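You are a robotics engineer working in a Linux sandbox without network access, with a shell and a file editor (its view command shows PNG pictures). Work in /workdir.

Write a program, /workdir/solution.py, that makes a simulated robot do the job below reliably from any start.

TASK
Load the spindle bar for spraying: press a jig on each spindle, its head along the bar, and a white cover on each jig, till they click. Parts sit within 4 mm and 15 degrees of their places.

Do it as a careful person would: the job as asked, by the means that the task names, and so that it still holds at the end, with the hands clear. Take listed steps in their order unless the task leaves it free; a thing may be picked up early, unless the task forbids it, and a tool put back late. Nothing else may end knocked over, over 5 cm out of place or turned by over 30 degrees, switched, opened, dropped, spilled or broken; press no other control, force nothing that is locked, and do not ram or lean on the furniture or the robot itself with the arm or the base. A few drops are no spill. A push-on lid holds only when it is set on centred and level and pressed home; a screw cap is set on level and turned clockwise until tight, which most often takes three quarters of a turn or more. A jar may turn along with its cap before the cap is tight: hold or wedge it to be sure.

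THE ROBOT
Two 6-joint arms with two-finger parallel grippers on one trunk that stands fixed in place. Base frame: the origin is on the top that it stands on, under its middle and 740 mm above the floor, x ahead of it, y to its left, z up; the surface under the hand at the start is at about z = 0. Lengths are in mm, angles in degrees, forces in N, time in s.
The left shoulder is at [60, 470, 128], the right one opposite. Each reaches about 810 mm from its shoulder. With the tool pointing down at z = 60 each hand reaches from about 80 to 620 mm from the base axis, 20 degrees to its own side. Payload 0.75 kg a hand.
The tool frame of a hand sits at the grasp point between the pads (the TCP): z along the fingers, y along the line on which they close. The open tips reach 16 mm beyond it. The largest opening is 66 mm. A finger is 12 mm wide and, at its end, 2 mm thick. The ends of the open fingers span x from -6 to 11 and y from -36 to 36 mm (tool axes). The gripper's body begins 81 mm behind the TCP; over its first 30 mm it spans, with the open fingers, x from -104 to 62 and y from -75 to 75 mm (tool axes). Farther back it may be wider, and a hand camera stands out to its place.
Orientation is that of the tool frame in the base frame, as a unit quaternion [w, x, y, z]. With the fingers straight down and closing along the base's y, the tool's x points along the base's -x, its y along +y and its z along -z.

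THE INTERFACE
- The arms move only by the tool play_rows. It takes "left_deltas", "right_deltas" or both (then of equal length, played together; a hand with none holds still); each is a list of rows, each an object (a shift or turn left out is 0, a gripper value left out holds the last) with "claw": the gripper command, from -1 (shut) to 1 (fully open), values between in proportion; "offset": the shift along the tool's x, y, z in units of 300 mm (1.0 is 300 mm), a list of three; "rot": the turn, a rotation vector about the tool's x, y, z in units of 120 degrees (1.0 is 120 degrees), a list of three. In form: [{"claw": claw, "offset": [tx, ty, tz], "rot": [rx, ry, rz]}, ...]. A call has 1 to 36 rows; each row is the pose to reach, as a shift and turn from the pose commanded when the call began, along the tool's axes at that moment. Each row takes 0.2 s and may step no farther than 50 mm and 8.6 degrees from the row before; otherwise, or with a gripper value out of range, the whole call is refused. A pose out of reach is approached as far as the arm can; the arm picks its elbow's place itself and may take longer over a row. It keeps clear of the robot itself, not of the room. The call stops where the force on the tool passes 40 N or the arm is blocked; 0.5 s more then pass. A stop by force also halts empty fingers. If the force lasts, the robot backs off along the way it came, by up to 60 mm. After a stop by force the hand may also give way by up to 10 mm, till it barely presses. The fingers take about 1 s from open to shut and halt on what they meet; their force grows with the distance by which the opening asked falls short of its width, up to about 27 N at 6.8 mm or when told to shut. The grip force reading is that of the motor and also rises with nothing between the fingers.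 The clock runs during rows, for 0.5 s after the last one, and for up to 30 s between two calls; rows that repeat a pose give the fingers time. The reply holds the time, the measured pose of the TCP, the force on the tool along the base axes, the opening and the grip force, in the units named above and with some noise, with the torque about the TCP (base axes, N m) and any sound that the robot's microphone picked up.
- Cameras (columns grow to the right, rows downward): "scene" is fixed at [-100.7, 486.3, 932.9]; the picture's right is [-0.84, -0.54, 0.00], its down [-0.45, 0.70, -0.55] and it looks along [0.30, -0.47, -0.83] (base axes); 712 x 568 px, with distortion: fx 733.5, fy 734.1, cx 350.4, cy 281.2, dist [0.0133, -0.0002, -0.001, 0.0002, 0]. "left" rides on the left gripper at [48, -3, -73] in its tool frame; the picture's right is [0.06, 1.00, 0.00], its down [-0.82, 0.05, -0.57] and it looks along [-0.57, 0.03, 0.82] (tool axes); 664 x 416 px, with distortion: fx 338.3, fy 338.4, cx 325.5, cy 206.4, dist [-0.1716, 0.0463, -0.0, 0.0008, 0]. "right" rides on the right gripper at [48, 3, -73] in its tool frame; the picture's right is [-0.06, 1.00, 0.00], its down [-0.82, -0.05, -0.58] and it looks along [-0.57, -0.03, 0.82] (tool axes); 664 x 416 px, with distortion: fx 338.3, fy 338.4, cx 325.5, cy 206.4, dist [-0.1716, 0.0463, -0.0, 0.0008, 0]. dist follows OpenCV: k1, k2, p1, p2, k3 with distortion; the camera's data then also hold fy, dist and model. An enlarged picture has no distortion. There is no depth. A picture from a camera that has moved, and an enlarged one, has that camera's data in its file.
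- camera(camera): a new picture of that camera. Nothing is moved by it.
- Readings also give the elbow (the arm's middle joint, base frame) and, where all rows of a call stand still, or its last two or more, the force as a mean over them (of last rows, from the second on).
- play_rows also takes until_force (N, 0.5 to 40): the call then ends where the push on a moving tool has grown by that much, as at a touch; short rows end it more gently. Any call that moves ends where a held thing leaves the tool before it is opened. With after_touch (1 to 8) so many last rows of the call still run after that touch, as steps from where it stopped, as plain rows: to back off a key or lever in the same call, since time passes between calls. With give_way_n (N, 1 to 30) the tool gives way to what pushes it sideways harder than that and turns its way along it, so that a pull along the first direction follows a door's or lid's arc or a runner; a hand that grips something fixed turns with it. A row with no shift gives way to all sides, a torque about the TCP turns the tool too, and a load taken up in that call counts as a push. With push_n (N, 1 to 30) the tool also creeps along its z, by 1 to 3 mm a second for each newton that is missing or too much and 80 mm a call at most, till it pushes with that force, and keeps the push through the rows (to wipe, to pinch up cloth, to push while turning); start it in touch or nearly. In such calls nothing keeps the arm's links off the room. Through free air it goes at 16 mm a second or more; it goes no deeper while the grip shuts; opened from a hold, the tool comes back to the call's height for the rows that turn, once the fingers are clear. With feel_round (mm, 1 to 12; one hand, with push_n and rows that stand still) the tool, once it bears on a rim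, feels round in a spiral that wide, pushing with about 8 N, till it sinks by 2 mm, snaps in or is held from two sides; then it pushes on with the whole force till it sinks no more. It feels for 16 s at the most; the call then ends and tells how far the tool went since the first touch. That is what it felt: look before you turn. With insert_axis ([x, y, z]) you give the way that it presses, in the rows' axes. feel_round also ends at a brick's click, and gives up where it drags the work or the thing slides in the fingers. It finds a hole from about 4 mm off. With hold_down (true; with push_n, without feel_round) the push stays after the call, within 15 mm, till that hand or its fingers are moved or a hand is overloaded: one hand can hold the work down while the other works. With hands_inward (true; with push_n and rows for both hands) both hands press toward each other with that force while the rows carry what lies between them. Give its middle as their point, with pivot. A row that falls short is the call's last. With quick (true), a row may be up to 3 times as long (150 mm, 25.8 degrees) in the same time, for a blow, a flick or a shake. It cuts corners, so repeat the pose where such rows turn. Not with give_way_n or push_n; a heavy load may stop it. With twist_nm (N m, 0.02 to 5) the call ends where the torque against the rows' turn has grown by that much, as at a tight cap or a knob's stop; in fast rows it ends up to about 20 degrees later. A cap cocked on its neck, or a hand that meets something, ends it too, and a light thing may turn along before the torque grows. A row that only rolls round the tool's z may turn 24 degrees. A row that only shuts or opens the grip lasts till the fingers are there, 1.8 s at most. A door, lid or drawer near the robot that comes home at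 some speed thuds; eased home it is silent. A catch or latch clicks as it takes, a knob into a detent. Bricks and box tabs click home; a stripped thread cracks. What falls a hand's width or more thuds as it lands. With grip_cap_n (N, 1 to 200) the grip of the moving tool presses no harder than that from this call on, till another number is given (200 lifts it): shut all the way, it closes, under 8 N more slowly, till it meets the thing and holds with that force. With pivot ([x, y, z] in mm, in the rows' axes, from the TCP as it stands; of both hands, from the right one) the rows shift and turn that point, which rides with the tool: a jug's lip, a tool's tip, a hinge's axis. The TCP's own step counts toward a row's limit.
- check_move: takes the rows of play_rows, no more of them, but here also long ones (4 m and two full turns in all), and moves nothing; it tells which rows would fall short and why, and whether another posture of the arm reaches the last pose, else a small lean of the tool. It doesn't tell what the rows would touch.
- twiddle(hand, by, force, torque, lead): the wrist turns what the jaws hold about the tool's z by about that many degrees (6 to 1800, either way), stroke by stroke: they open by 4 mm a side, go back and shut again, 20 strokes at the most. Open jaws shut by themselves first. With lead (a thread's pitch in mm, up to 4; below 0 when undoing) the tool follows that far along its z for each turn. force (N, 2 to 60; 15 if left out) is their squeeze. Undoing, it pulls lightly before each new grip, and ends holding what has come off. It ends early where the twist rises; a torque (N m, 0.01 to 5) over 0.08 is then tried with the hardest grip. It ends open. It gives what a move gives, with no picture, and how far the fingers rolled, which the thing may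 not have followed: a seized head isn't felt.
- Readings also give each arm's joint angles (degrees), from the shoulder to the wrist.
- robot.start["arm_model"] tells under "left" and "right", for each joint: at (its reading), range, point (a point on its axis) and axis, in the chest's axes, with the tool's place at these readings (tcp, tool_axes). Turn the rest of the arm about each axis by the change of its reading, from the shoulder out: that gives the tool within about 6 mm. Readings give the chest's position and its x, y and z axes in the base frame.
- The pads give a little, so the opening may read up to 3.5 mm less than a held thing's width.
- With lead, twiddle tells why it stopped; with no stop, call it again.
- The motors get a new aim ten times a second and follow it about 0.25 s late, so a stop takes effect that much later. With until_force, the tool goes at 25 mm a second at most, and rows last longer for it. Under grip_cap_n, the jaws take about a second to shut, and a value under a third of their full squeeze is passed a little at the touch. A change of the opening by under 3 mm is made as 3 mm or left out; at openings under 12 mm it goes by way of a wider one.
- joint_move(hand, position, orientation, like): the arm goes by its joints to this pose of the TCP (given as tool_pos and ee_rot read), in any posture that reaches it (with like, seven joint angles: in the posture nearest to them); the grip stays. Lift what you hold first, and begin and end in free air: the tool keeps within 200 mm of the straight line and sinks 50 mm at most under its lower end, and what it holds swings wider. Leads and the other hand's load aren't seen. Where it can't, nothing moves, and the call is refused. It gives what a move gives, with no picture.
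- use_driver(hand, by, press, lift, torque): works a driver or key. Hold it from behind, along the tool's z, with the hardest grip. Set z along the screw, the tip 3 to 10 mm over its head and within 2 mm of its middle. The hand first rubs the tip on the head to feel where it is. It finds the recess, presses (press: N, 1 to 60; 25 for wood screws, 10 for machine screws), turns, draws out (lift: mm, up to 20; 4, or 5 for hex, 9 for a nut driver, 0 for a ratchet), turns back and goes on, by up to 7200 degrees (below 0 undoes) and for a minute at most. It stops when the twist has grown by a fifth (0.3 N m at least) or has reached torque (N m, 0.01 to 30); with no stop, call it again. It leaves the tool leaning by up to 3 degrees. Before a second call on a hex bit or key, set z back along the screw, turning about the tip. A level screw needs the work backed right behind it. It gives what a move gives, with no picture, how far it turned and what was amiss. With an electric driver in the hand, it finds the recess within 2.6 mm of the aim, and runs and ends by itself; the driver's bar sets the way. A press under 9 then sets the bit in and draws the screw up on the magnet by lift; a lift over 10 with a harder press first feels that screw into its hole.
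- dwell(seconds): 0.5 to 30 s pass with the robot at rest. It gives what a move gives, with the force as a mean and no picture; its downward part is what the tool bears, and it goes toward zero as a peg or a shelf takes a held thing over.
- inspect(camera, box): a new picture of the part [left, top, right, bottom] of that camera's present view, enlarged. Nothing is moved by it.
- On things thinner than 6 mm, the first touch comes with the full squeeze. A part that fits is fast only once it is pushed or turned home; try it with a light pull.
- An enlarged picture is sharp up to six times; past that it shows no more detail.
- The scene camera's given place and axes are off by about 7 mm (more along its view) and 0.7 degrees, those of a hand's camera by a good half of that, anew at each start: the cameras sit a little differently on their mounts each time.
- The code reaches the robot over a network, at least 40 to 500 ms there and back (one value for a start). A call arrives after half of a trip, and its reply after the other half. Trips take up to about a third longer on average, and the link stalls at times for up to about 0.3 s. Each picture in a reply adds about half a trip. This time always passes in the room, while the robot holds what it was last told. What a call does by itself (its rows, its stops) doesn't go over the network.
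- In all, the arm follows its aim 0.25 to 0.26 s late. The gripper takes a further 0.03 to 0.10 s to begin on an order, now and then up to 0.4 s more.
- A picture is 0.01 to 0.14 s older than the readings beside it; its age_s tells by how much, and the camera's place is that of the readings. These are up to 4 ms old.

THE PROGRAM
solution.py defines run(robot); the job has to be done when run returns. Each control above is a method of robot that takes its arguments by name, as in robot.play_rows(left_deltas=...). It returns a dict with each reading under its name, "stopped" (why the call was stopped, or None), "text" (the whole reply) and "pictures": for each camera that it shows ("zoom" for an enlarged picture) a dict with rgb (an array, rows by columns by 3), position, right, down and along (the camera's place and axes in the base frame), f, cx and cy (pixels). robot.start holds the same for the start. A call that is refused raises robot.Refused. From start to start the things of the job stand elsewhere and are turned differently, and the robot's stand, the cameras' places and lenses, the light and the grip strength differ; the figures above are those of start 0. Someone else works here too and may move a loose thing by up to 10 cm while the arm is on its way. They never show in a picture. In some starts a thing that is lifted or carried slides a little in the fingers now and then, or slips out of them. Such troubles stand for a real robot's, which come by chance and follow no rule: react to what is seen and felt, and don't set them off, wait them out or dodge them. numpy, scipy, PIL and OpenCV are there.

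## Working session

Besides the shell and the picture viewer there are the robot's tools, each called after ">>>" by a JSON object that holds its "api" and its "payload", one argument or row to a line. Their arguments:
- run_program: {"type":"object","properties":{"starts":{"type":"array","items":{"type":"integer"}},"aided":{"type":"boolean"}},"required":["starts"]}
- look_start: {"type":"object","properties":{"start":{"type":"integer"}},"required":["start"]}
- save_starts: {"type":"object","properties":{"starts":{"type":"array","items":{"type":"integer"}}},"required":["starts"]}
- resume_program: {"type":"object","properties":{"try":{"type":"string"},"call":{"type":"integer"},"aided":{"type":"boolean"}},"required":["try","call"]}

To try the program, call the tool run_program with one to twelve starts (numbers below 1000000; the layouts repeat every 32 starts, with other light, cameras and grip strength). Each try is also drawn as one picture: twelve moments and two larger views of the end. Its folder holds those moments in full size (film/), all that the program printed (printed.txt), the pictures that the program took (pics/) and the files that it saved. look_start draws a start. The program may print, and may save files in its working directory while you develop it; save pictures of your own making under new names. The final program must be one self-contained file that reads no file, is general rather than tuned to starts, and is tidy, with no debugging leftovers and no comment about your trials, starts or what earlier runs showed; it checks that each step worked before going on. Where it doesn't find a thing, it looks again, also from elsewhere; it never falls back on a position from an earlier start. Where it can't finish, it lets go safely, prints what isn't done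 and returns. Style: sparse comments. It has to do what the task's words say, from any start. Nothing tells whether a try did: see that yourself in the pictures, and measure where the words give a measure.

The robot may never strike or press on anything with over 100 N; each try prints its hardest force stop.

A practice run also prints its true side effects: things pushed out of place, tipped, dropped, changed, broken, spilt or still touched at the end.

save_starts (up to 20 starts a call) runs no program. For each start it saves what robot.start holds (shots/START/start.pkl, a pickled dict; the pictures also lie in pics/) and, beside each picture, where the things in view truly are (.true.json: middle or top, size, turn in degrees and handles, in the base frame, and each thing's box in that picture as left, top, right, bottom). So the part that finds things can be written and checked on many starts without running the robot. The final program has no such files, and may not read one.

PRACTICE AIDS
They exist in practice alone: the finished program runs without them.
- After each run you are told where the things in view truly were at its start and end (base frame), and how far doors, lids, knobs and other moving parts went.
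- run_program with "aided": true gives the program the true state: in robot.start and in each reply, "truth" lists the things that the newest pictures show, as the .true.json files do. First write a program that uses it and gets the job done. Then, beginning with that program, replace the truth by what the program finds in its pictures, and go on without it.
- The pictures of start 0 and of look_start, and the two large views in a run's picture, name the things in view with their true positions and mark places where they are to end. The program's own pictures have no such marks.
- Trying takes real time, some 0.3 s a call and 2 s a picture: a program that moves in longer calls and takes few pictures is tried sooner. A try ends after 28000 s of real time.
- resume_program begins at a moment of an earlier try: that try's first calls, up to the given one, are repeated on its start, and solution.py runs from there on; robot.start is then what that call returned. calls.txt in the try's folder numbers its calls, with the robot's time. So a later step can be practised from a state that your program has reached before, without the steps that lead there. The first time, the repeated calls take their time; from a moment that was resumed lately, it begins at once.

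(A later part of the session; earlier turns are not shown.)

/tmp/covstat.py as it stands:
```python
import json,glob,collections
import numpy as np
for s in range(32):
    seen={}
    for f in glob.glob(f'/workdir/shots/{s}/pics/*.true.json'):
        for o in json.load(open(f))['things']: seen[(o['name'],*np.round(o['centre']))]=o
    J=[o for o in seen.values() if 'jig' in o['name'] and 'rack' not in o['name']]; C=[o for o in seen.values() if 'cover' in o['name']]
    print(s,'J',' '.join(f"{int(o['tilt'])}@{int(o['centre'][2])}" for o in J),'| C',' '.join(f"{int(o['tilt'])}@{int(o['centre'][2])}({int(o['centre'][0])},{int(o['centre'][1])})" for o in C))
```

```bash
cd /workdir && python dev/covstat.py runs/025_start20 | cut -c1-220; ls runs/025_start20; cat lg.sh; cat sh.py | head -50
```

```text
== runs/025_start20
rc [392,-85,12] -> 381.8,-84.8,'NUDGE' c22.5 tip[-2,-7,-10] a[0.3,1.0,-0.0] ex0.95
rc [384,-85,12] -> 360.,-320.,1.,0.,0. c21.4 tip[10,9,1] a[-0.3,1.0,-0.0] ex0.95 op23.8/28.8 RP
lj [297,111,55] -> 2 c4.6 tip[-14,0,81] a[0.5,0.0,-0.9] ex0.7
lj [354,375,32] -> 95.,163.3,0.,-1.,0. c8.0 tip[0,9,26] a[0.0,1.0,0.0] ex0.82 op10.4/12 @30
lj [357,115,9] -> 170.,120.,0.,1.,0.1 c10.5 tip[0,-2,25] a[0.0,-0.9,-0.5] ex0.72 T:Trouble stopped in row 5 (left hand): the force on t S
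lj [357,115,9] -> 150.,240.,0.,1.,0.1 c36.9 tip[0,-3,50] a[0.0,-1.0,-0.2] ex0.75 op10.4/10.5 @42
lc [190,147,36] -> 5 c2.5 tip[5,0,-3] a[0.7,0.0,-0.7] ex0.77 op23.8/24.2 @58 seatT
rc [208,31,12] -> 160.,0.,-1.,0.,0. c8.4 tip[4,7,1] a[0.5,0.9,-0.0] ex0.95 op23.8/28.8 RP RP
rc [200,40,36] -> 1 c1.5 tip[3,0,-4] a[0.5,0.0,-0.9] ex0.24![-6,-5,5,17,0,0] T:Lost a cover isn't where it was  @69 S
lc [217,45,16] -> 4 c3.0 tip[12,0,-7] a[0.0,0.0,-1.0] ex0.91 op23.4/24.2 @71 RP seatT
rc [202,-67,12] -> 160.,-40.,-1.,0.,0. c9.0 tip[4,7,1] a[0.5,0.9,-0.0] ex0.93 op28.1/28.8
lc [160,-40,36] -> 3 c1.6 tip[3,0,-4] a[0.5,0.0,-0.9] ex0.81 op23.8/24.2 @82 T:NoWay out of reach  @93 RP
rc [240,-40,16] -> 0 c0.7 tip[0,0,-7] a[0.0,0.0,-1.0] ex0.93 op23.4/24.2 @96 seatT
rc [124,-109,12] -> 200.,-80.,-1.,0.,0. c8.6 tip[4,-7,1] a[0.5,-0.9,-0.0] ex0.93 op27.7/28.8 @102
rc [200,-80,36] -> 1 c1.7 tip[3,0,-4] a[0.5,0.0,-0.9] ex0.63 op23.8/24.2 @106 seatT
rc [279,-353,12] -> 320.,-160.,1.,0.,0. c9.1 tip[-4,8,1] a[-0.5,0.9,-0.0] ex0.94 op28.8/28.8 @112
rc [320,-160,36] -> 2 c1.7 tip[-3,0,-4] a[-0.5,0.0,-0.9] ex0.71 op23.8/24.2 @116 T:NoWay out of reach  @127 RP
rc [320,-120,16] -> 2 c1.4 tip[-2,0,-5] a[-0.3,0.0,-1.0] ex0.95 op23.8/24.2 @130 seatF PRESS seatF
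rc [438,-38,124] -> 2 c1.5 tip[-3,0,-4] a[-0.5,0.0,-0.9] ex0.77 op23.8/24.2 @138 seatF PRESS seatT
rc [376,-210,16] -> 320.,-200.,-1.,0.,0. c11.9 tip[-12,0,-4] a[0.7,0.0,0.7] ex0.82 op23.8/24.2 @147
lc [320,-200,36] -> 3 c2.0 tip[3,0,-4] a[0.5,0.0,-0.9] ex0.69 op23.8/24.2 @151 RP T:Trouble a cover doesn't go on RP T:Trouble a cover doesn't go on RP T:Trouble a cover doesn't go on ASIDE S
lc [114,132,16] -> 3 c1.2 tip[-2,0,-5] a[-0.3,0.0,-1.0] ex0.93 op23.4/24.2 @187 seatF PRESS seatF
lc [438,52,124] -> 3 c1.5 tip[-2,0,-5] a[-0.3,0.0,-1.0] ex0.76![-8,-1,-2,0,0,1]
lc [438,44,123] -> 3 c1.5 tip[-3,0,-4] a[-0.5,0.0,-0.9] ex0.84 op25.9/24.2 RP T:Trouble stopped in row 13 (left hand): the force on  RP RP T:Trouble stopped in row 7 (left hand): the held thing S PRESS seatF
lc [438,52,124] -> 3 c1.5 tip[-2,0,-5] a[-0.3,0.0,-1.0] ex0.79
lc [437,44,127] -> 3 c1.8 tip[-2,0,-5] a[-0.3,0.0,-1.0] ex0.72 op23.8/24.2 @213 seatT S
calls.txt
film
film.png
log.txt
pics
printed.txt
shot000.jpg
shot001.jpg
shot002.jpg
shot003.jpg
shot004.jpg
shot005.jpg
shot006.jpg
shot007.jpg
shot008.jpg
shot009.jpg
shot010.jpg
shot011.jpg
shot012.jpg
shot013.jpg
shot014.jpg
shot015.jpg
shot016.jpg
shot017.jpg
shot018.jpg
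shot019.jpg
shot020.jpg
shot021.jpg
shot022.jpg
shot023.jpg
shot024.jpg
shot025.jpg
shot026.jpg
shot027.jpg
shot028.jpg
shot029.jpg
shot030.jpg
shot031.jpg
shot032.jpg
shot033.jpg
shot034.jpg
shot035.jpg
shot036.jpg
shot037.jpg
shot038.jpg
shot039.jpg
shot040.jpg
shot041.jpg
shot042.jpg
shot043.jpg
shot044.jpg
shot045.jpg
shot046.jpg
shot047.jpg
shot048.jpg
shot049.jpg
shot050.jpg
shot051.jpg
shot052.jpg
shot053.jpg
shot054.jpg
shot055.jpg
shot056.jpg
shot057.jpg
shot058.jpg
shot059.jpg
shot060.jpg
shot061.jpg
shot062.jpg
shot063.jpg
shot064.jpg
shot065.jpg
shot066.jpg
shot067.jpg
shot068.jpg
shot069.jpg
shot070.jpg
shot071.jpg
shot072.jpg
shot073.jpg
shot074.jpg
shot075.jpg
shot076.jpg
shot077.jpg
shot078.jpg
shot079.jpg
shot080.jpg
shot081.jpg
shot082.jpg
shot083.jpg
shot084.jpg
shot085.jpg
shot086.jpg
shot087.jpg
shot088.jpg
shot089.jpg
shot090.jpg
shot091.jpg
shot092.jpg
shot093.jpg
shot094.jpg
shot095.jpg
shot096.jpg
shot097.jpg
shot098.jpg
shot099.jpg
shot100.jpg
shot101.jpg
shot102.jpg
shot103.jpg
shot104.jpg
shot105.jpg
shot106.jpg
shot107.jpg
shot108.jpg
shot109.jpg
shot110.jpg
shot111.jpg
shot112.jpg
shot113.jpg
shot114.jpg
shot115.jpg
shot116.jpg
shot117.jpg
shot118.jpg
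shot119.jpg
shot120.jpg
shot121.jpg
shot122.jpg
shot123.jpg
shot124.jpg
shot125.jpg
shot126.jpg
shot127.jpg
shot128.jpg
shot129.jpg
shot130.jpg
shot131.jpg
shot132.jpg
shot133.jpg
shot134.jpg
shot135.jpg
shot136.jpg
shot137.jpg
shot138.jpg
shot139.jpg
shot140.jpg
shot141.jpg
shot142.jpg
shot143.jpg
shot144.jpg
shot145.jpg
shot146.jpg
shot147.jpg
shot148.jpg
shot149.jpg
shot150.jpg
shot151.jpg
shot152.jpg
shot153.jpg
shot154.jpg
shot155.jpg
shot156.jpg
shot157.jpg
shot158.jpg
shot159.jpg
shot160.jpg
shot161.jpg
shot162.jpg
shot163.jpg
shot164.jpg
shot165.jpg
shot166.jpg
shot167.jpg
shot168.jpg
shot169.jpg
shot170.jpg
shot171.jpg
shot172.jpg
shot173.jpg
shot174.jpg
shot175.jpg
shot176.jpg
shot177.jpg
shot178.jpg
shot179.jpg
shot180.jpg
shot181.jpg
shot182.jpg
shot183.jpg
shot184.jpg
shot185.jpg
shot186.jpg
shot187.jpg
shot188.jpg
shot189.jpg
shot190.jpg
shot191.jpg
shot192.jpg
shot193.jpg
shot194.jpg
shot195.jpg
shot196.jpg
shot197.jpg
shot198.jpg
shot199.jpg
shot200.jpg
shot201.jpg
shot202.jpg
shot203.jpg
shot204.jpg
shot205.jpg
shot206.jpg
shot207.jpg
shot208.jpg
shot209.jpg
shot210.jpg
shot211.jpg
shot212.jpg
shot213.jpg
shot214.jpg
shot215.jpg
shot216.jpg
shot217.jpg
solution.py
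#!/bin/bash
# lg.sh RUN START pattern-to-drop
cut -c1-${W:-175} runs/$(printf %03d $1)_start$2/log.txt | grep -v -E "^   F|^  spindle|${3:-zzzz}"
import sys,cv2,numpy as np
ims=[]
for a in sys.argv[1:]:
    d,ks=a.split(':'); r,s=d.split('/')
    for k in ks.split(','):
        for n in (range(int(k.split('-')[0]),int(k.split('-')[1])+1) if '-' in k else [int(k)]):
            im=cv2.imread(f'/workdir/runs/{int(r):03d}_start{s}/shot{n:03d}.jpg'); im=cv2.resize(im,(300,300),interpolation=cv2.INTER_AREA); cv2.putText(im,d,(4,294),0,.5,(0,0,255),2); ims.append(im)
ims+=[ims[0]*0]*(-len(ims)%5)
cv2.imwrite('/workdir/v/a.jpg',np.vstack([np.hstack(ims[k:k+5]) for k in range(0,len(ims),5)]))
```

View /workdir/runs/025_start20/film.png

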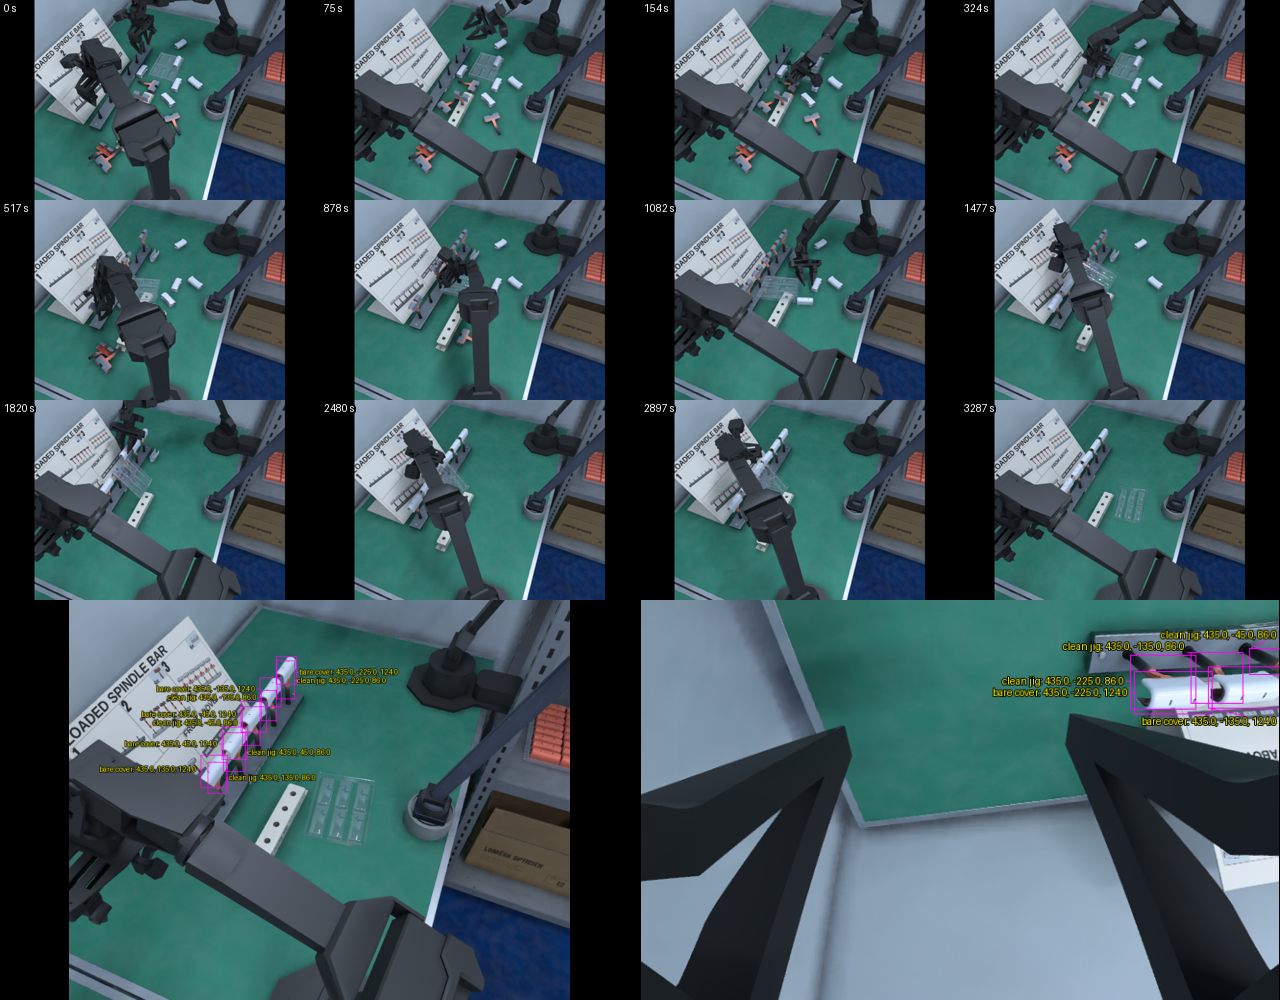

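```bash
cd /workdir && ./lg.sh 25 20 | head -150
```

```text
SURVEY 26 j[332, -19, 9]0.72 j[357, 115, 9]0.71 j[354, 375, 33]0.67 j[136, 140, 9]0.67 j[311, 369, 11]0.64 j[297, 111, 55]0.64 c[392, -85, 12]0.90 c[279, -353, 12]0.83 c[202, 
MOVE right jig [332.3 -18.8   9. ] 0 1.2 tip[ 0 -2 25] a[ 0.  -0.8 -0.6] x[ 0.   0.6 -0.8] 24.0 111.4
 examine 2 [ 0.5 -1.  -0.2 -0.2 -0.1 -0.1] [-0.  -0.  -0.  -0.7  0.2  0.5] 0.75
[0][1] grasp [ 0.2  0.5  0.  -0.1  0.  -0.1] [ 1.8  3.5 -3.7] opening 10.4 12 [ 1.6  1.1 -0.6 -0.1  0.  -0.1] [ 1.4  5.1 -0.1]
 in hand [ 1.   0.5 -0.8  0.5 -0.8 -0.4] 0.8 0.8 10.4
[2] in hand [-0.   0.5  0.1  0.7  0.1  0.4] 0.9 0.9 10.4
[3] in hand [-0.   0.2  0.   0.2  0.1  0.3] 0.85 0.85 10.4
[4] target [ 0.  0. -0.] 0.0
   above [-0.  -0.9 36.6 -0.1  0.   0.1] F [0.4 0.5 1.8]
   in [ 0.3  0.5 21.   0.1 -0.2  0.2] F [-0.6  1.2  0.4]
   down [ 0.2  0.1  0.7  0.1 -0.2 -0. ] F [-0.6  0.   3.8]
   !! right ['heard: snap'] None 195.5
   pushed [-0.3  0.2 -0.9  0.1 -0.  -0.1] F [-0.5 -1.1  0.5]
 seat True [-0.4  0.3 -0.8  0.   0.  -0.9] 0.66
[5]MOVE left jig [135.9 139.9   9. ] 5 1.9 tip[ 0 -2 25] a[ 0.  -0.9 -0.5] x[ 0.   0.5 -0.9] 24.0 59.7
 examine 2 [ 0.7 -1.5 -0.5 -1.4 -0.4 -0.9] [0.  0.6 0.1 0.1 0.3 0.4] 0.85
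[6][7] grasp [-0.1  0.7  0.5 -0.1 -0.   0.1] [-0.1 -0.8  1.6] opening 10.4 12 [ 0.   0.9  1.9 -0.1 -0.   0. ] [ 0.  -0.3  2.9]
 in hand [2.1 1.5 0.3 2.2 0.3 0.2] 0.85 0.85 10.4
[8] in hand [ 0.1  0.2  0.1  0.4 -0.2 -0.7] 0.89 0.89 10.4
[9] in hand [-0.   0.2 -0.   0.2 -0.  -0.8] 0.88 0.88 10.4
[10] target [ 0.  0. -0.] 0.0
   above [-0.7 -0.7 37.  -0.2 -0.1 -0.1] F [-2.   3.2  0.2]
   short 10.8 1.8 [-0.2 -0.6 -0.4  0.8  0.9  0.6] ['clock: 244.5']
   in [-3.  -3.1 31.5 -1.7 -0.2 -0.5] F [-3.9  1.8 13.5]
 in hand [ 0.1  0.1  0.   0.2 -0.3 -0.6] 0.88 0.88 10.4
[11] target [ 0.  0. -0.] 0.0
   above [ 0.2  0.5 36.2  0.1 -0.2  0. ] F [ 0.8 -0.7  0.1]
   short 10.5 1.6 [-0.1 -0.8 -0.3  0.6  0.8  0.9] ['clock: 252.2']
   in [-1.9 -3.  31.4 -1.5 -0.4 -0.5] F [-6.6  2.8 14.2]
 in hand [ 0.2  0.   0.   0.7 -0.4 -0.3] 0.94 0.94 10.4
[12] target [ 0.  0. -0.] 0.0
   above [-0.2  0.7 37.1  0.1  0.3 -0.2] F [ 2.3 -3.6 -2.5]
   short 10.6 1.5 [ 0.1 -0.9 -0.2  0.8  0.6  0.2] ['clock: 261.1']
   in [-1.2 -3.4 31.5 -1.5  0.2 -0.3] F [-2.6  2.7 12. ]
 in hand [-0.   0.4  0.1  0.4  0.2  0.7] 0.92 0.92 10.4
[13] target [ 0.  0. -0.] 0.0
   above [ 0.5  0.1 36.5  0.   0.1  0.1] F [ 0.2 -0.1  0.8]
   in [ 1.6 -1.5 20.3  0.2 -0.1  0.3] F [0.1 0.3 2.6]
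   down [ 2.1  0.6  1.3 -0.3  0.1  0.4] F [-0.2  0.9  3.6]
   !! left ['heard: snap'] None 279.6
   pushed [ 2.5  0.2 -0.4  0.1 -0.1 -0.1] F [-3.1  1.5  1.3]
 seat True [ 2.3 -0.5 -1.  -0.2 -0.1  1.6] 0.89
[14]MOVE right cover [391.7 -85.3  12.1] (array([381.8, -84.8]), 'NUDGE') 22.5 tip[ -2  -7 -10] a[ 0.3  1.  -0. ] x[ 1.  -0.3  0. ] 63.0 209.9
 examine 2 [ 0.6  2.1  0.5  0.1 -0.2 -0.1] [ 0.4 -1.6 -0.4 -0.2  0.2  0.1] 0.95
[15][16] nudged [-0.4 -1.7 -0.6  0.3  0.2  0.2] [-4.2 -4.4  0.8] 29.9
MOVE right cover [383.6 -85.4  12.1] (array([ 360., -320.]), array([1., 0., 0.])) 21.4 tip[10  9  1] a[-0.3  1.  -0. ] x[-1.  -0.3  0. ] 35.8 334.0
 examine 2 [ 0.2  0.4  1.   0.1 -2.4 -0.1] [-0.2 -0.6 -0.  -0.2 -0.  -0.1] 0.95
[17][18]   short 8.6 0.9 [-0.2 -0.7 -0.4  0.1  0.3 -0.5] ['clock: 362.5']
   short 8.7 0.9 [-0.3 -0.6 -0.6  0.5  0.4 -0.4] ['clock: 363.8']
   short 8.8 1.2 [-0.2 -0.7 -0.4  0.3  0.   0.1] ['clock: 365.1']
   short 8.8 1.3 [-0.2 -0.7 -0.4  0.2 -0.2  0.3] ['clock: 366.3']
   short 8.8 1.2 [-0.1 -0.6 -0.5  0.3  0.   0.5] ['clock: 367.6']
   short 8.7 0.6 [ 0.6 -0.5 -0.3  0.2  1.1  0.4] ['clock: 368.7']
 grasp [ 2.3  1.7 -3.5 -0.6  0.5  0.2] [ 1.1 -1.4 27.2] opening 23.8 28.8 [ 4.2 -3.3 -3.3 -0.   0.4 -1. ] [-4.  -4.3 26.5]
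 in hand [-3.4  6.8 -4.5 -4.   0.2 -2.1] 0.68 0.68 23.8
[19] REPLAN (array([200., 160.]), array([1., 0., 0.])) 12.7
   short 20.7 2.2 [ 0.3  1.7 -0.1  0.7 -0.4 -0.7] ['clock: 389.8']
 in hand [-1.4  1.2  0.  -0.9  0.4 -1.2] 0.75 0.75 23.8
[20] down [-3.8 -1.5  0.2  0.1 -0.6 -0.1] [ 1.2 -0.1 12.3] 12.8 3.7
MOVE left jig [297.  111.2  55.1] 2 4.6 tip[-14   0  81] a[ 0.5  0.  -0.9] x[0.9 0.  0.5] 32.0 308.9
 examine 2 [-5.3 -4.8  1.8 -6.1  6.5  5. ] [ 0.1  2.1  0.9  1.5 -0.  -0.6] 0.7
[21][22]MOVE left jig [297.3 112.8  57.1] 2 4.6 tip[-14   0  81] a[ 0.5  0.  -0.9] x[0.9 0.  0.5] 32.0 429.2
 examine 2 [ 1.4 -1.9 -1.5 -1.6 -0.5 -0.1] [-1.1 -1.6  1.  -0.9  0.7 -0.4] 0.73
[23][24] grasp [-0.3  0.2  0.5  0.   0.1 -0.2] [-2.4  3.9 -0.7] opening 18.7 20 [-0.5  0.5  0.9  0.1 -0.  -0.2] [-2.6  4.8  0. ]
  leave [0. 0. 1.] 25.9
 in hand [ 4.3  1.9 -0.1  2.6 -2.7  0.3] 0.7 0.7 18.7
[25] in hand [ 0.7  0.5 -1.2  1.2 -0.6  3.3] 0.66 0.66 18.7
[26] in hand [ 0.2  0.5 -0.1  0.4 -0.1  0.6] 0.64 0.64 18.7
[27] target [0. 0. 0.] 0.0
   short 17.9 1.4 [-0.   0.6  2.1 -0.  -1.3  0.5] ['clock: 475.2']
   short 18.9 1.4 [ 0.1 -0.7 -2.  -0.3  1.2 -0.7] ['clock: 476.8']
   short 12.1 1.1 [-0.1 -0.2  2.6  0.2 -1.2  0.9] ['clock: 478.2']
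   above [-0.7 -1.1 31.4 -0.5  0.4 -0.4] F [ 5.9 -5.3 -0.7]
   in [ 0.7  0.8 22.6  0.1 -0.2  0. ] F [ 9.2 -8.7  2.1]
   down [ 0.1 -0.3  2.   0.2 -0.2 -0.1] F [10.6 -8.8  2.1]
   !! left ['heard: snap'] None 496.4
   pushed [-5.6 -0.3 -1.2  0.1  0.6 -0.5] F [ 7.3 -7.6  4.5]
 seat True [-0.6 -1.1  0.4 -0.1 -0.5 -3.5] 0.77
[28]MOVE left jig [353.5 374.6  32.5] (array([ 95. , 163.3]), array([ 0., -1.,  0.])) 8.0 tip[ 0  9 26] a[0. 1. 0.] x[ 0.  0. -1.] 24.0 500.9
 examine 2 [-0.9 -1.   1.2 -1.   0.4 -0.8] [ 0.   1.4 -0.3  0.4 -0.2  0.7] 0.82
[29][30] grasp [-0.1  0.6 -0.3 -0.3 -0.3 -0.3] [-0.5  0.7  0.9] opening 10.4 12 [ 0.1  0.7 -0.1 -0.3 -0.2 -0.4] [0.5 0.2 2. ]
  leave [0.4 0.  0.9] 1.3
 in hand [-2.1  0.7  0.6  1.4  0.1 -0.3] 0.72 0.72 10.4
[31] in hand [ 0.   0.   0.1  0.1 -0.1  0.4] 0.74 0.74 10.4
[32] down [-0.4  0.3 -0.2 -0.1 -0.1 -0. ] [ 2.2 -0.6  4.3] 1.7 1.0
  leave [ 0. -0.  1.] 0.5
MOVE right jig [120.  120.   10.5] 1 1.2 tip[ 0  2 25] a[ 0.   0.8 -0.6] x[-0.  -0.6 -0.8] 24.0 416.6
   short 11.2 1.0 [ 0.3  0.6  0.9  0.  -0.5 -0.7] ['clock: 562.2']
   short 12.2 1.3 [ 0.2  0.8  0.5 -0.   0.   0. ] ['clock: 573.1']
 examine 2 [ 0.6  0.6  1.   0.1 -0.3 -0.1] [ 0.3 -1.5  0.6 -1.6 -0.1 -0.2] 0.8
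[33][34]   short 9.8 0.7 [ 0.4  0.9 -0.  -0.1 -0.6 -0.3] ['clock: 575.7']
   short 11.0 0.9 [-0.1  0.8  0.4  0.1 -0.2 -0.5] ['clock: 578.3']
 grasp [ 0.  -0.4  0.  -0.3 -0.2 -0.4] [ 0.1  0.3 -3.3] opening 10.4 12 [ 2.   0.6 -1.8 -0.6 -0.  -0.2] [ 1.   3.3 -0.3]
 in hand [-0.4 -0.5 -0.4  0.6  0.1  0.5] 0.8 0.8 10.4
[35] in hand [ 0.  -0.   0.1 -0.5  0.  -0.2] 0.83 0.83 10.4
[36] in hand [-0.   0.  -0.   0.   0.  -0.2] 0.83 0.83 10.4
[37] target [ 0.  0. -0.] 0.0
   above [-0.4  0.5 36.8  0.   0.2  0.1] F [-2.  -2.6  0.9]
   in [ 0.1 -0.2 19.4 -0.2  0.2 -0.1] F [0.4 1.1 0.9]
   down [ 0.3 -0.1  1.1 -0.  -0.1 -0.1] F [-1.8 -1.   2.3]
   !! right ['heard: snap'] None 616.1
   pushed [ 0.6 -0.5 -0.4 -0.  -0.2  0.3] F [-0.3 -0.3  1. ]
 seat True [ 0.6 -1.8  0.1 -2.6 -0.   0.9] 0.85
[38]MOVE left jig [357.1 115.    9. ] (array([170., 120.]), array([0. , 1. , 0.1])) 10.5 tip[ 0 -2 25] a[ 0.  -0.9 -0.5] x[ 0.  -0.5  0.9] 24.0 553.2
 examine 2 [ 0.2 -0.4 -0.   0.2 -0.4 -0. ] [-0.1 -1.4 -0.2 -0.5 -0.   0.3] 0.72
[39][40]   !! left [] stopped in row 5 (left hand): the force on the tool changed by as much as was asked; the commanded pose now lies on the row's line, as far along as the t
TROUBLE Trouble stopped in row 5 (left hand): the force on the tool changed by as much as was asked; the commanded pose now lies on the row's line, as far along as the tool go
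SURVEY 26 j00.65 j10.67 j50.64 j20.71 j[309, 370, 12]0.69 j[357, 115, 9]0.64 c[202, -67, 12]0.82 c[207, 31, 12]0.82 c[279, -353, 12]0.81 c[376, -210, 16]0.79 c[123, -109, 15]0
MOVE left jig [357.2 115.1   9. ] (array([150., 240.]), array([0. , 1. , 0.1])) 36.9 tip[ 0 -3 50] a[ 0.  -1.  -0.2] x[ 0.  -0.2  1. ] 17.5 704.7
 examine 2 [ 0.4 -0.7 -0.3  0.3 -0.5 -0.1] [-0.3  1.9  0.3  1.5 -0.   0.4] 0.75
[41][42] grasp [ 0.  -1.1  0.2  0.1  0.1  0.1] [ 2.5 -2.7 -1.6] opening 10.4 10.5 [ 0.5 -1.6 -0.1  0.2  0.1 -0. ] [ 2.1 -2.   0. ]
  leave [0. 0. 1.] 18.0
 in hand [ 0.2 -1.6 -0.6 -0.9  0.1 -0.1] 0.77 0.77 10.4
[43] in hand [ 0.1  0.   0.1  0.1 -0.   0.3] 0.84 0.84 10.4
[44] down [-0.5 -0.8  0.1 -0.1 -0.  -0.1] [ 2.1 -2.9 -2.4] 6.3 0.7
  leave [ 0.1 -0.   1. ] 0.5
MOVE left jig [309.4 369.7  11.6] 3 0.6 tip[ 0 -6 22] a[ 0.  -0.8 -0.6] x[ 0.   0.6 -0.8] 24.0 833.5
 examine 2 [-0.2 -0.3  0.1 -0.5 -0.4 -1.3] [0.  0.6 0.2 0.2 0.3 0.1] 0.81
[45][46] grasp [ 0.1 -0.8 -0.3  0.1 -0.2  0. ] [1.2 0.3 2.7] opening 10.4 12 [ 0.2 -0.1  0.6  0.2  0.   0.3] [-0.2  0.7  2.4]
 in hand [ 1.3  0.7  0.5  0.4 -0.3 -0.1] 0.97 0.97 10.4
[47] in hand [-0.  -0.2 -0.1 -0.   0.2 -0. ] 0.94 0.94 10.4
[48] in hand [0.  0.1 0.  0.2 0.  0.2] 0.94 0.94 10.4
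[49] target [1.8 0.  0. ] 0.87
   above [ 0.2 -1.  37.  -0.1  0.1 -0.1] F [-2.   4.9  0.3]
   in [ 1.2  0.2 17.9  0.3 -0.1  0.2] F [ 0.9 -1.5  1.6]
   down [1.6 0.3 1.4 0.1 0.  0.2] F [-0.3  0.5  3.4]
   !! left ['heard: snap'] None 889.3
   pushed [ 2.4  0.4 -0.  -0.2 -0.3 -0.1] F [-1.3  1.6 -0.6]
 seat True [ 1.6 -0.2 -0.  -0.1 -0.  -0. ] 0.81
[50]MOVE left jig [199.9 240.    9. ] 4 1.1 tip[ 0 -2 25] a[ 0.  -0.8 -0.6] x[ 0.   0.6 -0.8] 24.0 893.7
 examine 2 [ 2.9 -0.2 -0.3 -0.3 -0.1 -0.3] [ 0.1 -0.1  0.3 -0.2  0.2  0.1] 0.79
[51][52] grasp [0.8 0.6 0.3 0.3 0.1 0.1] [ 0.1 -0.5  1.1] opening 10.4 12 [0.7 1.  0.8 0.1 0.2 0.2] [-0.3  0.   0.9]
 in hand [ 2.4  1.1  0.4  0.7 -0.3 -0.3] 0.95 0.95 10.4
[53] in hand [-0.  -0.1  0.   0.   0.2  0. ] 0.96 0.96 10.4
[54] in hand [ 0.   0.4 -0.   0.2 -0.  -0.1] 0.94 0.94 10.4
[55] target [2.  0.1 0. ] 0.89
   above [ 0.3 -0.2 37.7  0.1  0.1  0.3] F [ 1.7 -4.9 -1.2]
   in [-0.5  1.2 18.8  0.3 -0.4 -0.3] F [-0.8  0.5  2.5]
   down [ 2.   0.1  1.4 -0.4 -0.2  0.1] F [-7.4  7.8  5. ]
   !! left ['heard: snap'] None 942.4
   pushed [ 2.5  0.5  0.1 -0.  -0.4  0.3] F [-3.4  2.5  0.6]
 seat True [ 2.  -0.  -0.4  0.2  0.  -0. ] 0.87
[56]MOVE left cover [189.9 146.8  36.1] 5 2.5 tip[ 5  0 -3] a[ 0.7  0.  -0.7] x[0.7 0.  0.7] 36.2 946.8
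 examine 2 [ 1.1 -0.4 -0.3  1.5  0.  -0.1] [-1.  -0.1  1.1  0.1  1.4 -0. ] 0.77
[57][58] grasp [-0.1 -0.4  0.7 -0.   0.   0.2] [ 1.4 -6.2 -3.5] opening 23.8 24.2 [-1.2 -0.2  0.5 -0.1 -0.2 -0.3] [-0.3 -3.6 -0.3]
 in hand [-0.  -1.2 -0.5 -0.1 -1.1  0.4] 0.79 0.79 23.8
[59] in hand [ 0.   0.   0.2 -1.2 -0.4 -0.4] 0.87 0.87 23.8
[60] in hand [-0.   0.2 -0.1  0.4 -0.5 -0.1] 0.89 0.89 23.8
[61]   above [-0.2  0.4 32.   0.1  0.2 -0.2] F [-3.6  1.9 -0.8]
   in [-0.2 -0.5 17.2 -0.2 -0.   0.1] F [ 0.5 -0.7  2.1]
```

```bash
cd /workdir && ls runs/025_start20/film; python - <<'E'
import cv2,numpy as np
ims=[cv2.imread(f'runs/025_start20/shot{n:03d}.jpg') for n in (15,16,17,18,19,20)]
print([i.shape for i in ims])
ims=[cv2.resize(i,(480,480)) for i in ims]
cv2.imwrite('v/a.jpg',np.vstack([np.hstack(ims[:3]),np.hstack(ims[3:])]))
E
cat exp/base.py | head -60
```

```text
00_0s.png
01_75s.png
02_154s.png
03_324s.png
04_517s.png
05_878s.png
06_1082s.png
07_1477s.png
08_1820s.png
09_2480s.png
10_2897s.png
11_3287s.png
[(400, 400, 3), (400, 400, 3), (400, 400, 3), (400, 400, 3), (400, 400, 3), (400, 400, 3)]

import pickle,glob,time
np.set_printoptions(precision=1,suppress=True,linewidth=200)
OUT=open('log.txt','w')
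def log(*a): print(*a,file=OUT,flush=True)
def cached_job(robot):
    job=Job(robot); scene=job.scene
    c=min((pickle.load(open(f,'rb')) for f in glob.glob('/workdir/cache/*.pkl')),key=lambda c:norm(np.array(c['key'])-robot.start['left_tool_pos']))
    scene.bar,scene.rack,scene.tray,scene.leaflet=c['fix']; scene.parts=[Part(JIG if j else COVER,T,sc) for (j,T),sc in zip(c['parts'],c['scores'])]
    for p in scene.parts: p.lay()
    for a in job.arms:
        a.model.level=c['level']; a.model.set_errors(c['errors'][a.side]); a.go(PARK)
    return job
def gname(T): return f"tip{np.round(apply(T,FINGER_TIP)).astype(int)} a{np.round(T[:3,2],1)} x{np.round(T[:3,0],1)}"
SHOTS=[]; DATA=[]
def shot(view,items,rad=None,tag=''):
    shape,T=items[0]; size=400
    c=view.project(apply(T,shape.centre) if rad is None else T[:3,3]); d=norm(view.eye-apply(T,shape.centre)); r=(rad or shape.radius*1.2)*view.model.f/d; k=size/(2*r)
    M=np.array([[k,0,size/2-k*c[0]],[0,k,size/2-k*c[1]]])
    im=cv2.warpAffine(np.ascontiguousarray(view.rgb[...,::-1]),M,(size,size),flags=cv2.INTER_CUBIC)
    for sh,TT in items:
        at,n,al,outer=outline(sh,TT,view,400)
        for p,o in zip(view.project(at)@M[:,:2].T+M[:,2],outer): cv2.circle(im,(int(p[0]*16),int(p[1]*16)),10,(0,255,255) if o else (255,255,0),-1,cv2.LINE_AA,4)
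    addshot(im,tag); OUT.write(f'[{len(SHOTS)-1}]')
def addshot(im,tag):
    cv2.putText(im,f'{len(SHOTS)} {tag}',(4,18),0,.55,(0,0,255),2); SHOTS.append(im)
    cv2.imwrite(f'shot{len(SHOTS)-1:03d}.jpg',im); SHOTS[-1]=None
def scenezoom(robot,X,rad=70,tag=''):
    p=robot.start['pictures']['scene']; l=apply(inv(camera_pose(p)),X); u=p['cx']+p['f']*l[0]/l[2]; v=p['cy']+p['f']*l[1]/l[2]; r=rad*p['f']/l[2]
    z=robot.inspect(camera='scene',box=[int(max(0,u-r)),int(max(0,v-r)),int(u+r),int(v+r)])['pictures']['zoom']['rgb']
    addshot(cv2.resize(np.ascontiguousarray(z[...,::-1]),(400,400),interpolation=cv2.INTER_AREA),tag)
def diff(A,B):
    D=inv(A)@B; return np.r_[D[:3,3],rotvec(D[:3,:3])]
def extra(a):
    return [l for l in a.reply['text'].split('\n') if not l.startswith(('left_','right_','chest','left joints','right joints'))]

def state(arm,goal,tag): log('  ',tag,diff(goal,arm.tool@arm.held[1]),'F',arm.force)
```

View /workdir/v/a.jpg

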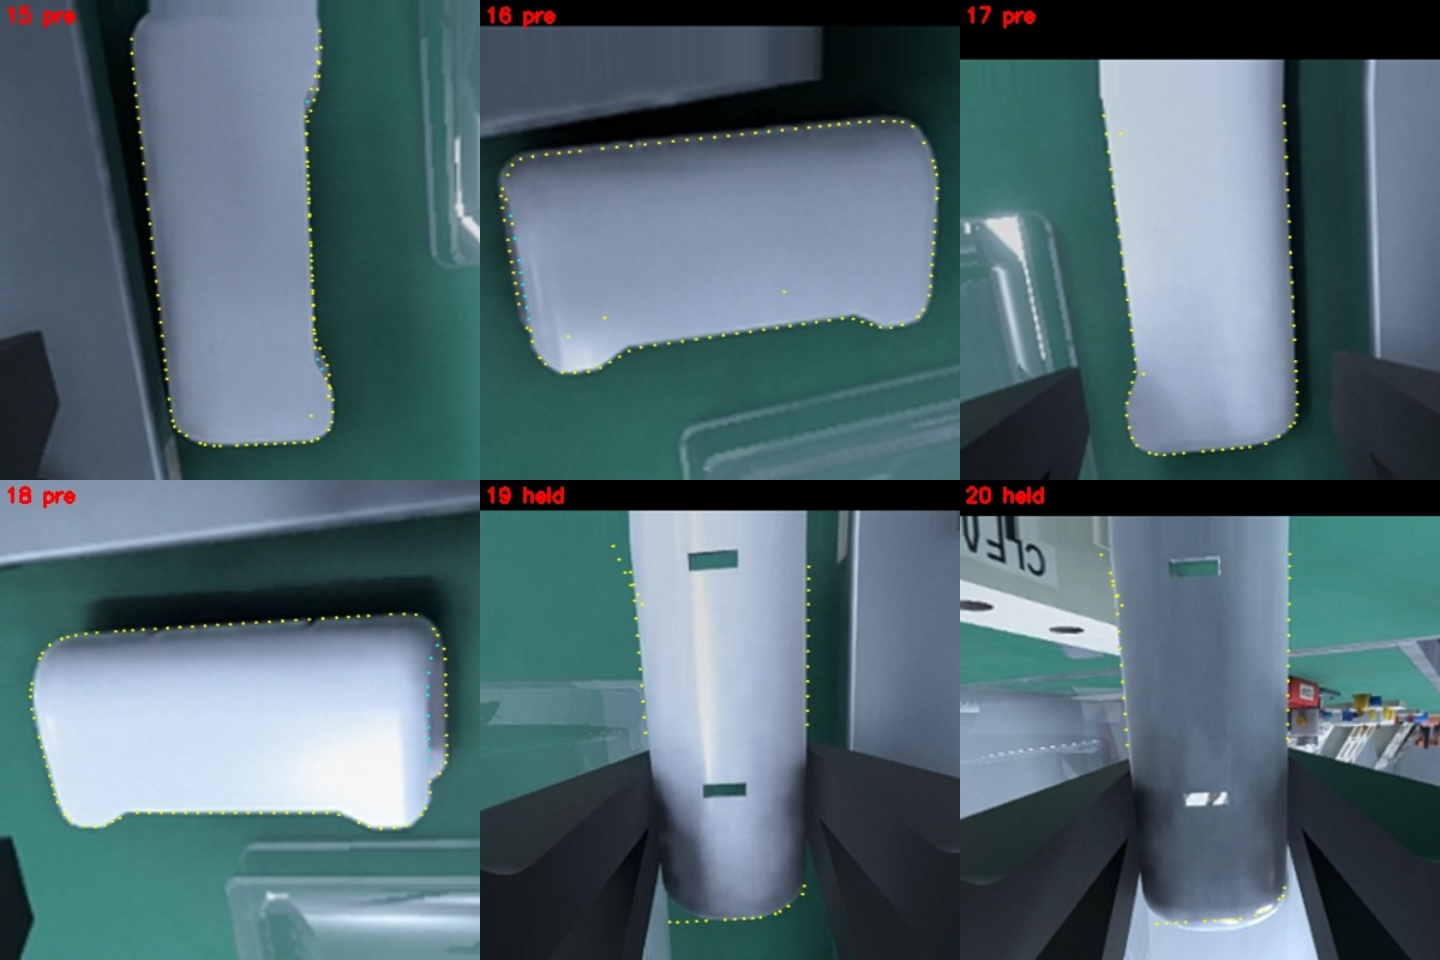

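```bash
cd /workdir && ls dev cache | head -100; sed -n 1,60p dev/plansim.py; ls runs/025_start20/pics | head -5; ls runs/025_start20/pics | wc -l; head -c 600 runs/025_start20/calls.txt
```

```text
cache:
0.pkl
1.pkl
10.pkl
11.pkl
12.pkl
13.pkl
14.pkl
15.pkl
16.pkl
17.pkl
18.pkl
19.pkl
2.pkl
20.pkl
21.pkl
22.pkl
23.pkl
24.pkl
25.pkl
26.pkl
27.pkl
28.pkl
29.pkl
3.pkl
30.pkl
31.pkl
4.pkl
5.pkl
6.pkl
7.pkl
8.pkl
9.pkl

dev:
cal.py
covstat.py
drv.py
edit.py
kin.py
load.py
ortho.py
pcheck.py
plansim.py
recache.py
replay.py
topview.py
exec(open('/workdir/dev/load.py').read())
def cached(s):
    c=pickle.load(open(f'/workdir/cache/{s}.pkl','rb')); scene=Scene(); rob=types.SimpleNamespace(start=startof(s))
    arms=[Arm(rob,x,scene) for x in SIDES]
    scene.bar,scene.rack,scene.tray,scene.leaflet=c['fix']; scene.parts=[Part(JIG if j else COVER,T,sc) for (j,T),sc in zip(c['parts'],c['scores'])]
    for a in arms: a.model.level=c['level']; a.model.set_errors(c['errors'][a.side])
    for p in scene.parts: p.lay()
    return scene,arms
def gname(T): return f"tip{np.round(apply(T,FINGER_TIP)).astype(int)} a{np.round(T[:3,2],1)} x{np.round(T[:3,0],1)}"
def _go(self,*corners,opening=None):
    self.q=corners[-1]; self.opening=opening or self.opening
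Arm.go=_go
def act(m,arms,scene):
    bad=[]; arm=m.arm
    def tr(a,q,o,tag):
        try: a.travel(q,o); return True
        except NoWay:
            if tag: bad.append(tag); a.q=q
    for a in arms:
        if a is not arm and np.abs(a.q-PARK).max()>5: tr(a,PARK,None,'park')
    T=m.part.pose@m.grasp.pose; o=crowding(T,m.grasp.width,scene.cloud(m.part))[1]
    if not any(tr(arm,arm.model.solve(T@pose(spin(2,r),(0,0,-b))),66,None) for b in (80,55) for r in sorted((-90,90,-55,55),key=lambda r:abs(arm.model.solve(T)[5]-r)-3*abs(r))): bad.append('aside')
    tr(arm,arm.model.solve(T@shift(0,0,-STANDOFF)),o,'in')
    if m.goal is None: return bad
    arm.q=arm.model.solve(raised(T,LIFT)); arm.opening=m.grasp.width; arm.held=m.part,inv(m.grasp.pose)
    tr(arm,arm.model.solve(raised(m.goal,LIFT+5)@m.grasp.pose),None,'carry'); arm.held=None
    arm.q=arm.model.solve(m.goal@m.grasp.pose@shift(0,0,-STANDOFF)); arm.opening=m.grasp.width+(26 if m.pin is None else 12)
    return bad
if __name__=='__main__':
  for s in map(int,sys.argv[2:]):
    scene,arms=cached(s); out=[]; T0=time.time()
    for a in arms:
        try: a.park()
        except NoWay: out.append('!!PARK')
    for it in range(40):
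        if not scene.open_pins(COVER): break
        t=time.time(); m=next_move(scene,arms)
        if m.part is None: out.append('STUCK'+str([('JC'[p.shape is COVER],p.centre.round().astype(int).tolist()) for p in scene.parts if p.pin is None])); break
        k='JC'[m.part.shape is COVER]; pick=crowding(m.part.pose@m.grasp.pose,m.grasp.width,scene.cloud(m.part)); bad=act(m,arms,scene)
        if sys.argv[1]=="v": print(s,k,m.grasp.width,m.arm.side[0],m.part.centre.round(),'->',m.pin if m.rest is None else (m.rest[:2,3].round(),'N' if m.goal is None else m.goal[2,2].round(2)),f'{m.cost:.1f} pick {pick[0]:.1f}',gname(m.grasp.pose),f'{time.time()-t:.1f}s',bad)
        out.append(f"{k}{("n" if m.grasp.centred else "sh"[m.grasp.width in (28.5,31.1)]) if m.pin is None else m.pin}:{m.cost:.0f}"+(f'({pick[0]:.0f})' if pick[0]>6 else '')+''.join('!'+b for b in bad))
        m.part.pose=m.goal if m.rest is None else m.rest; m.part.pin=m.pin; m.part.moves+=1; m.part.score=1
    print(s,len(out),' '.join(out),f'{time.time()-T0:.0f}s',flush=True)
000_left.json
000_left.png
000_right.json
000_right.png
000_scene.json
752
1 0.9 s joint_move
2 3.5 s play_rows
3 4.5 s joint_move
4 6.9 s play_rows
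5 9.3 s play_rows
6 12.4 s play_rows
7 12.6 s camera
8 14.4 s play_rows
9 14.7 s camera
10 17.7 s play_rows
11 18.0 s camera
12 20.4 s play_rows
13 20.8 s camera
14 24.5 s play_rows
15 25.7 s play_rows
16 25.9 s camera
17 29.3 s play_rows
18 29.6 s camera
19 33.7 s play_rows
20 36.1 s play_rows
21 36.4 s camera
22 40.8 s play_rows
23 41.0 s camera
24 43.7 s play_rows
25 45.0 s play_rows
26 45.4 s camera
27 47.5 s play_rows
28 47.8 s camera
29 50.7 s play_rows
30 51.0 s camera
31 54.0 s play_rows
32 54.3 s camera
33 58.1 
```

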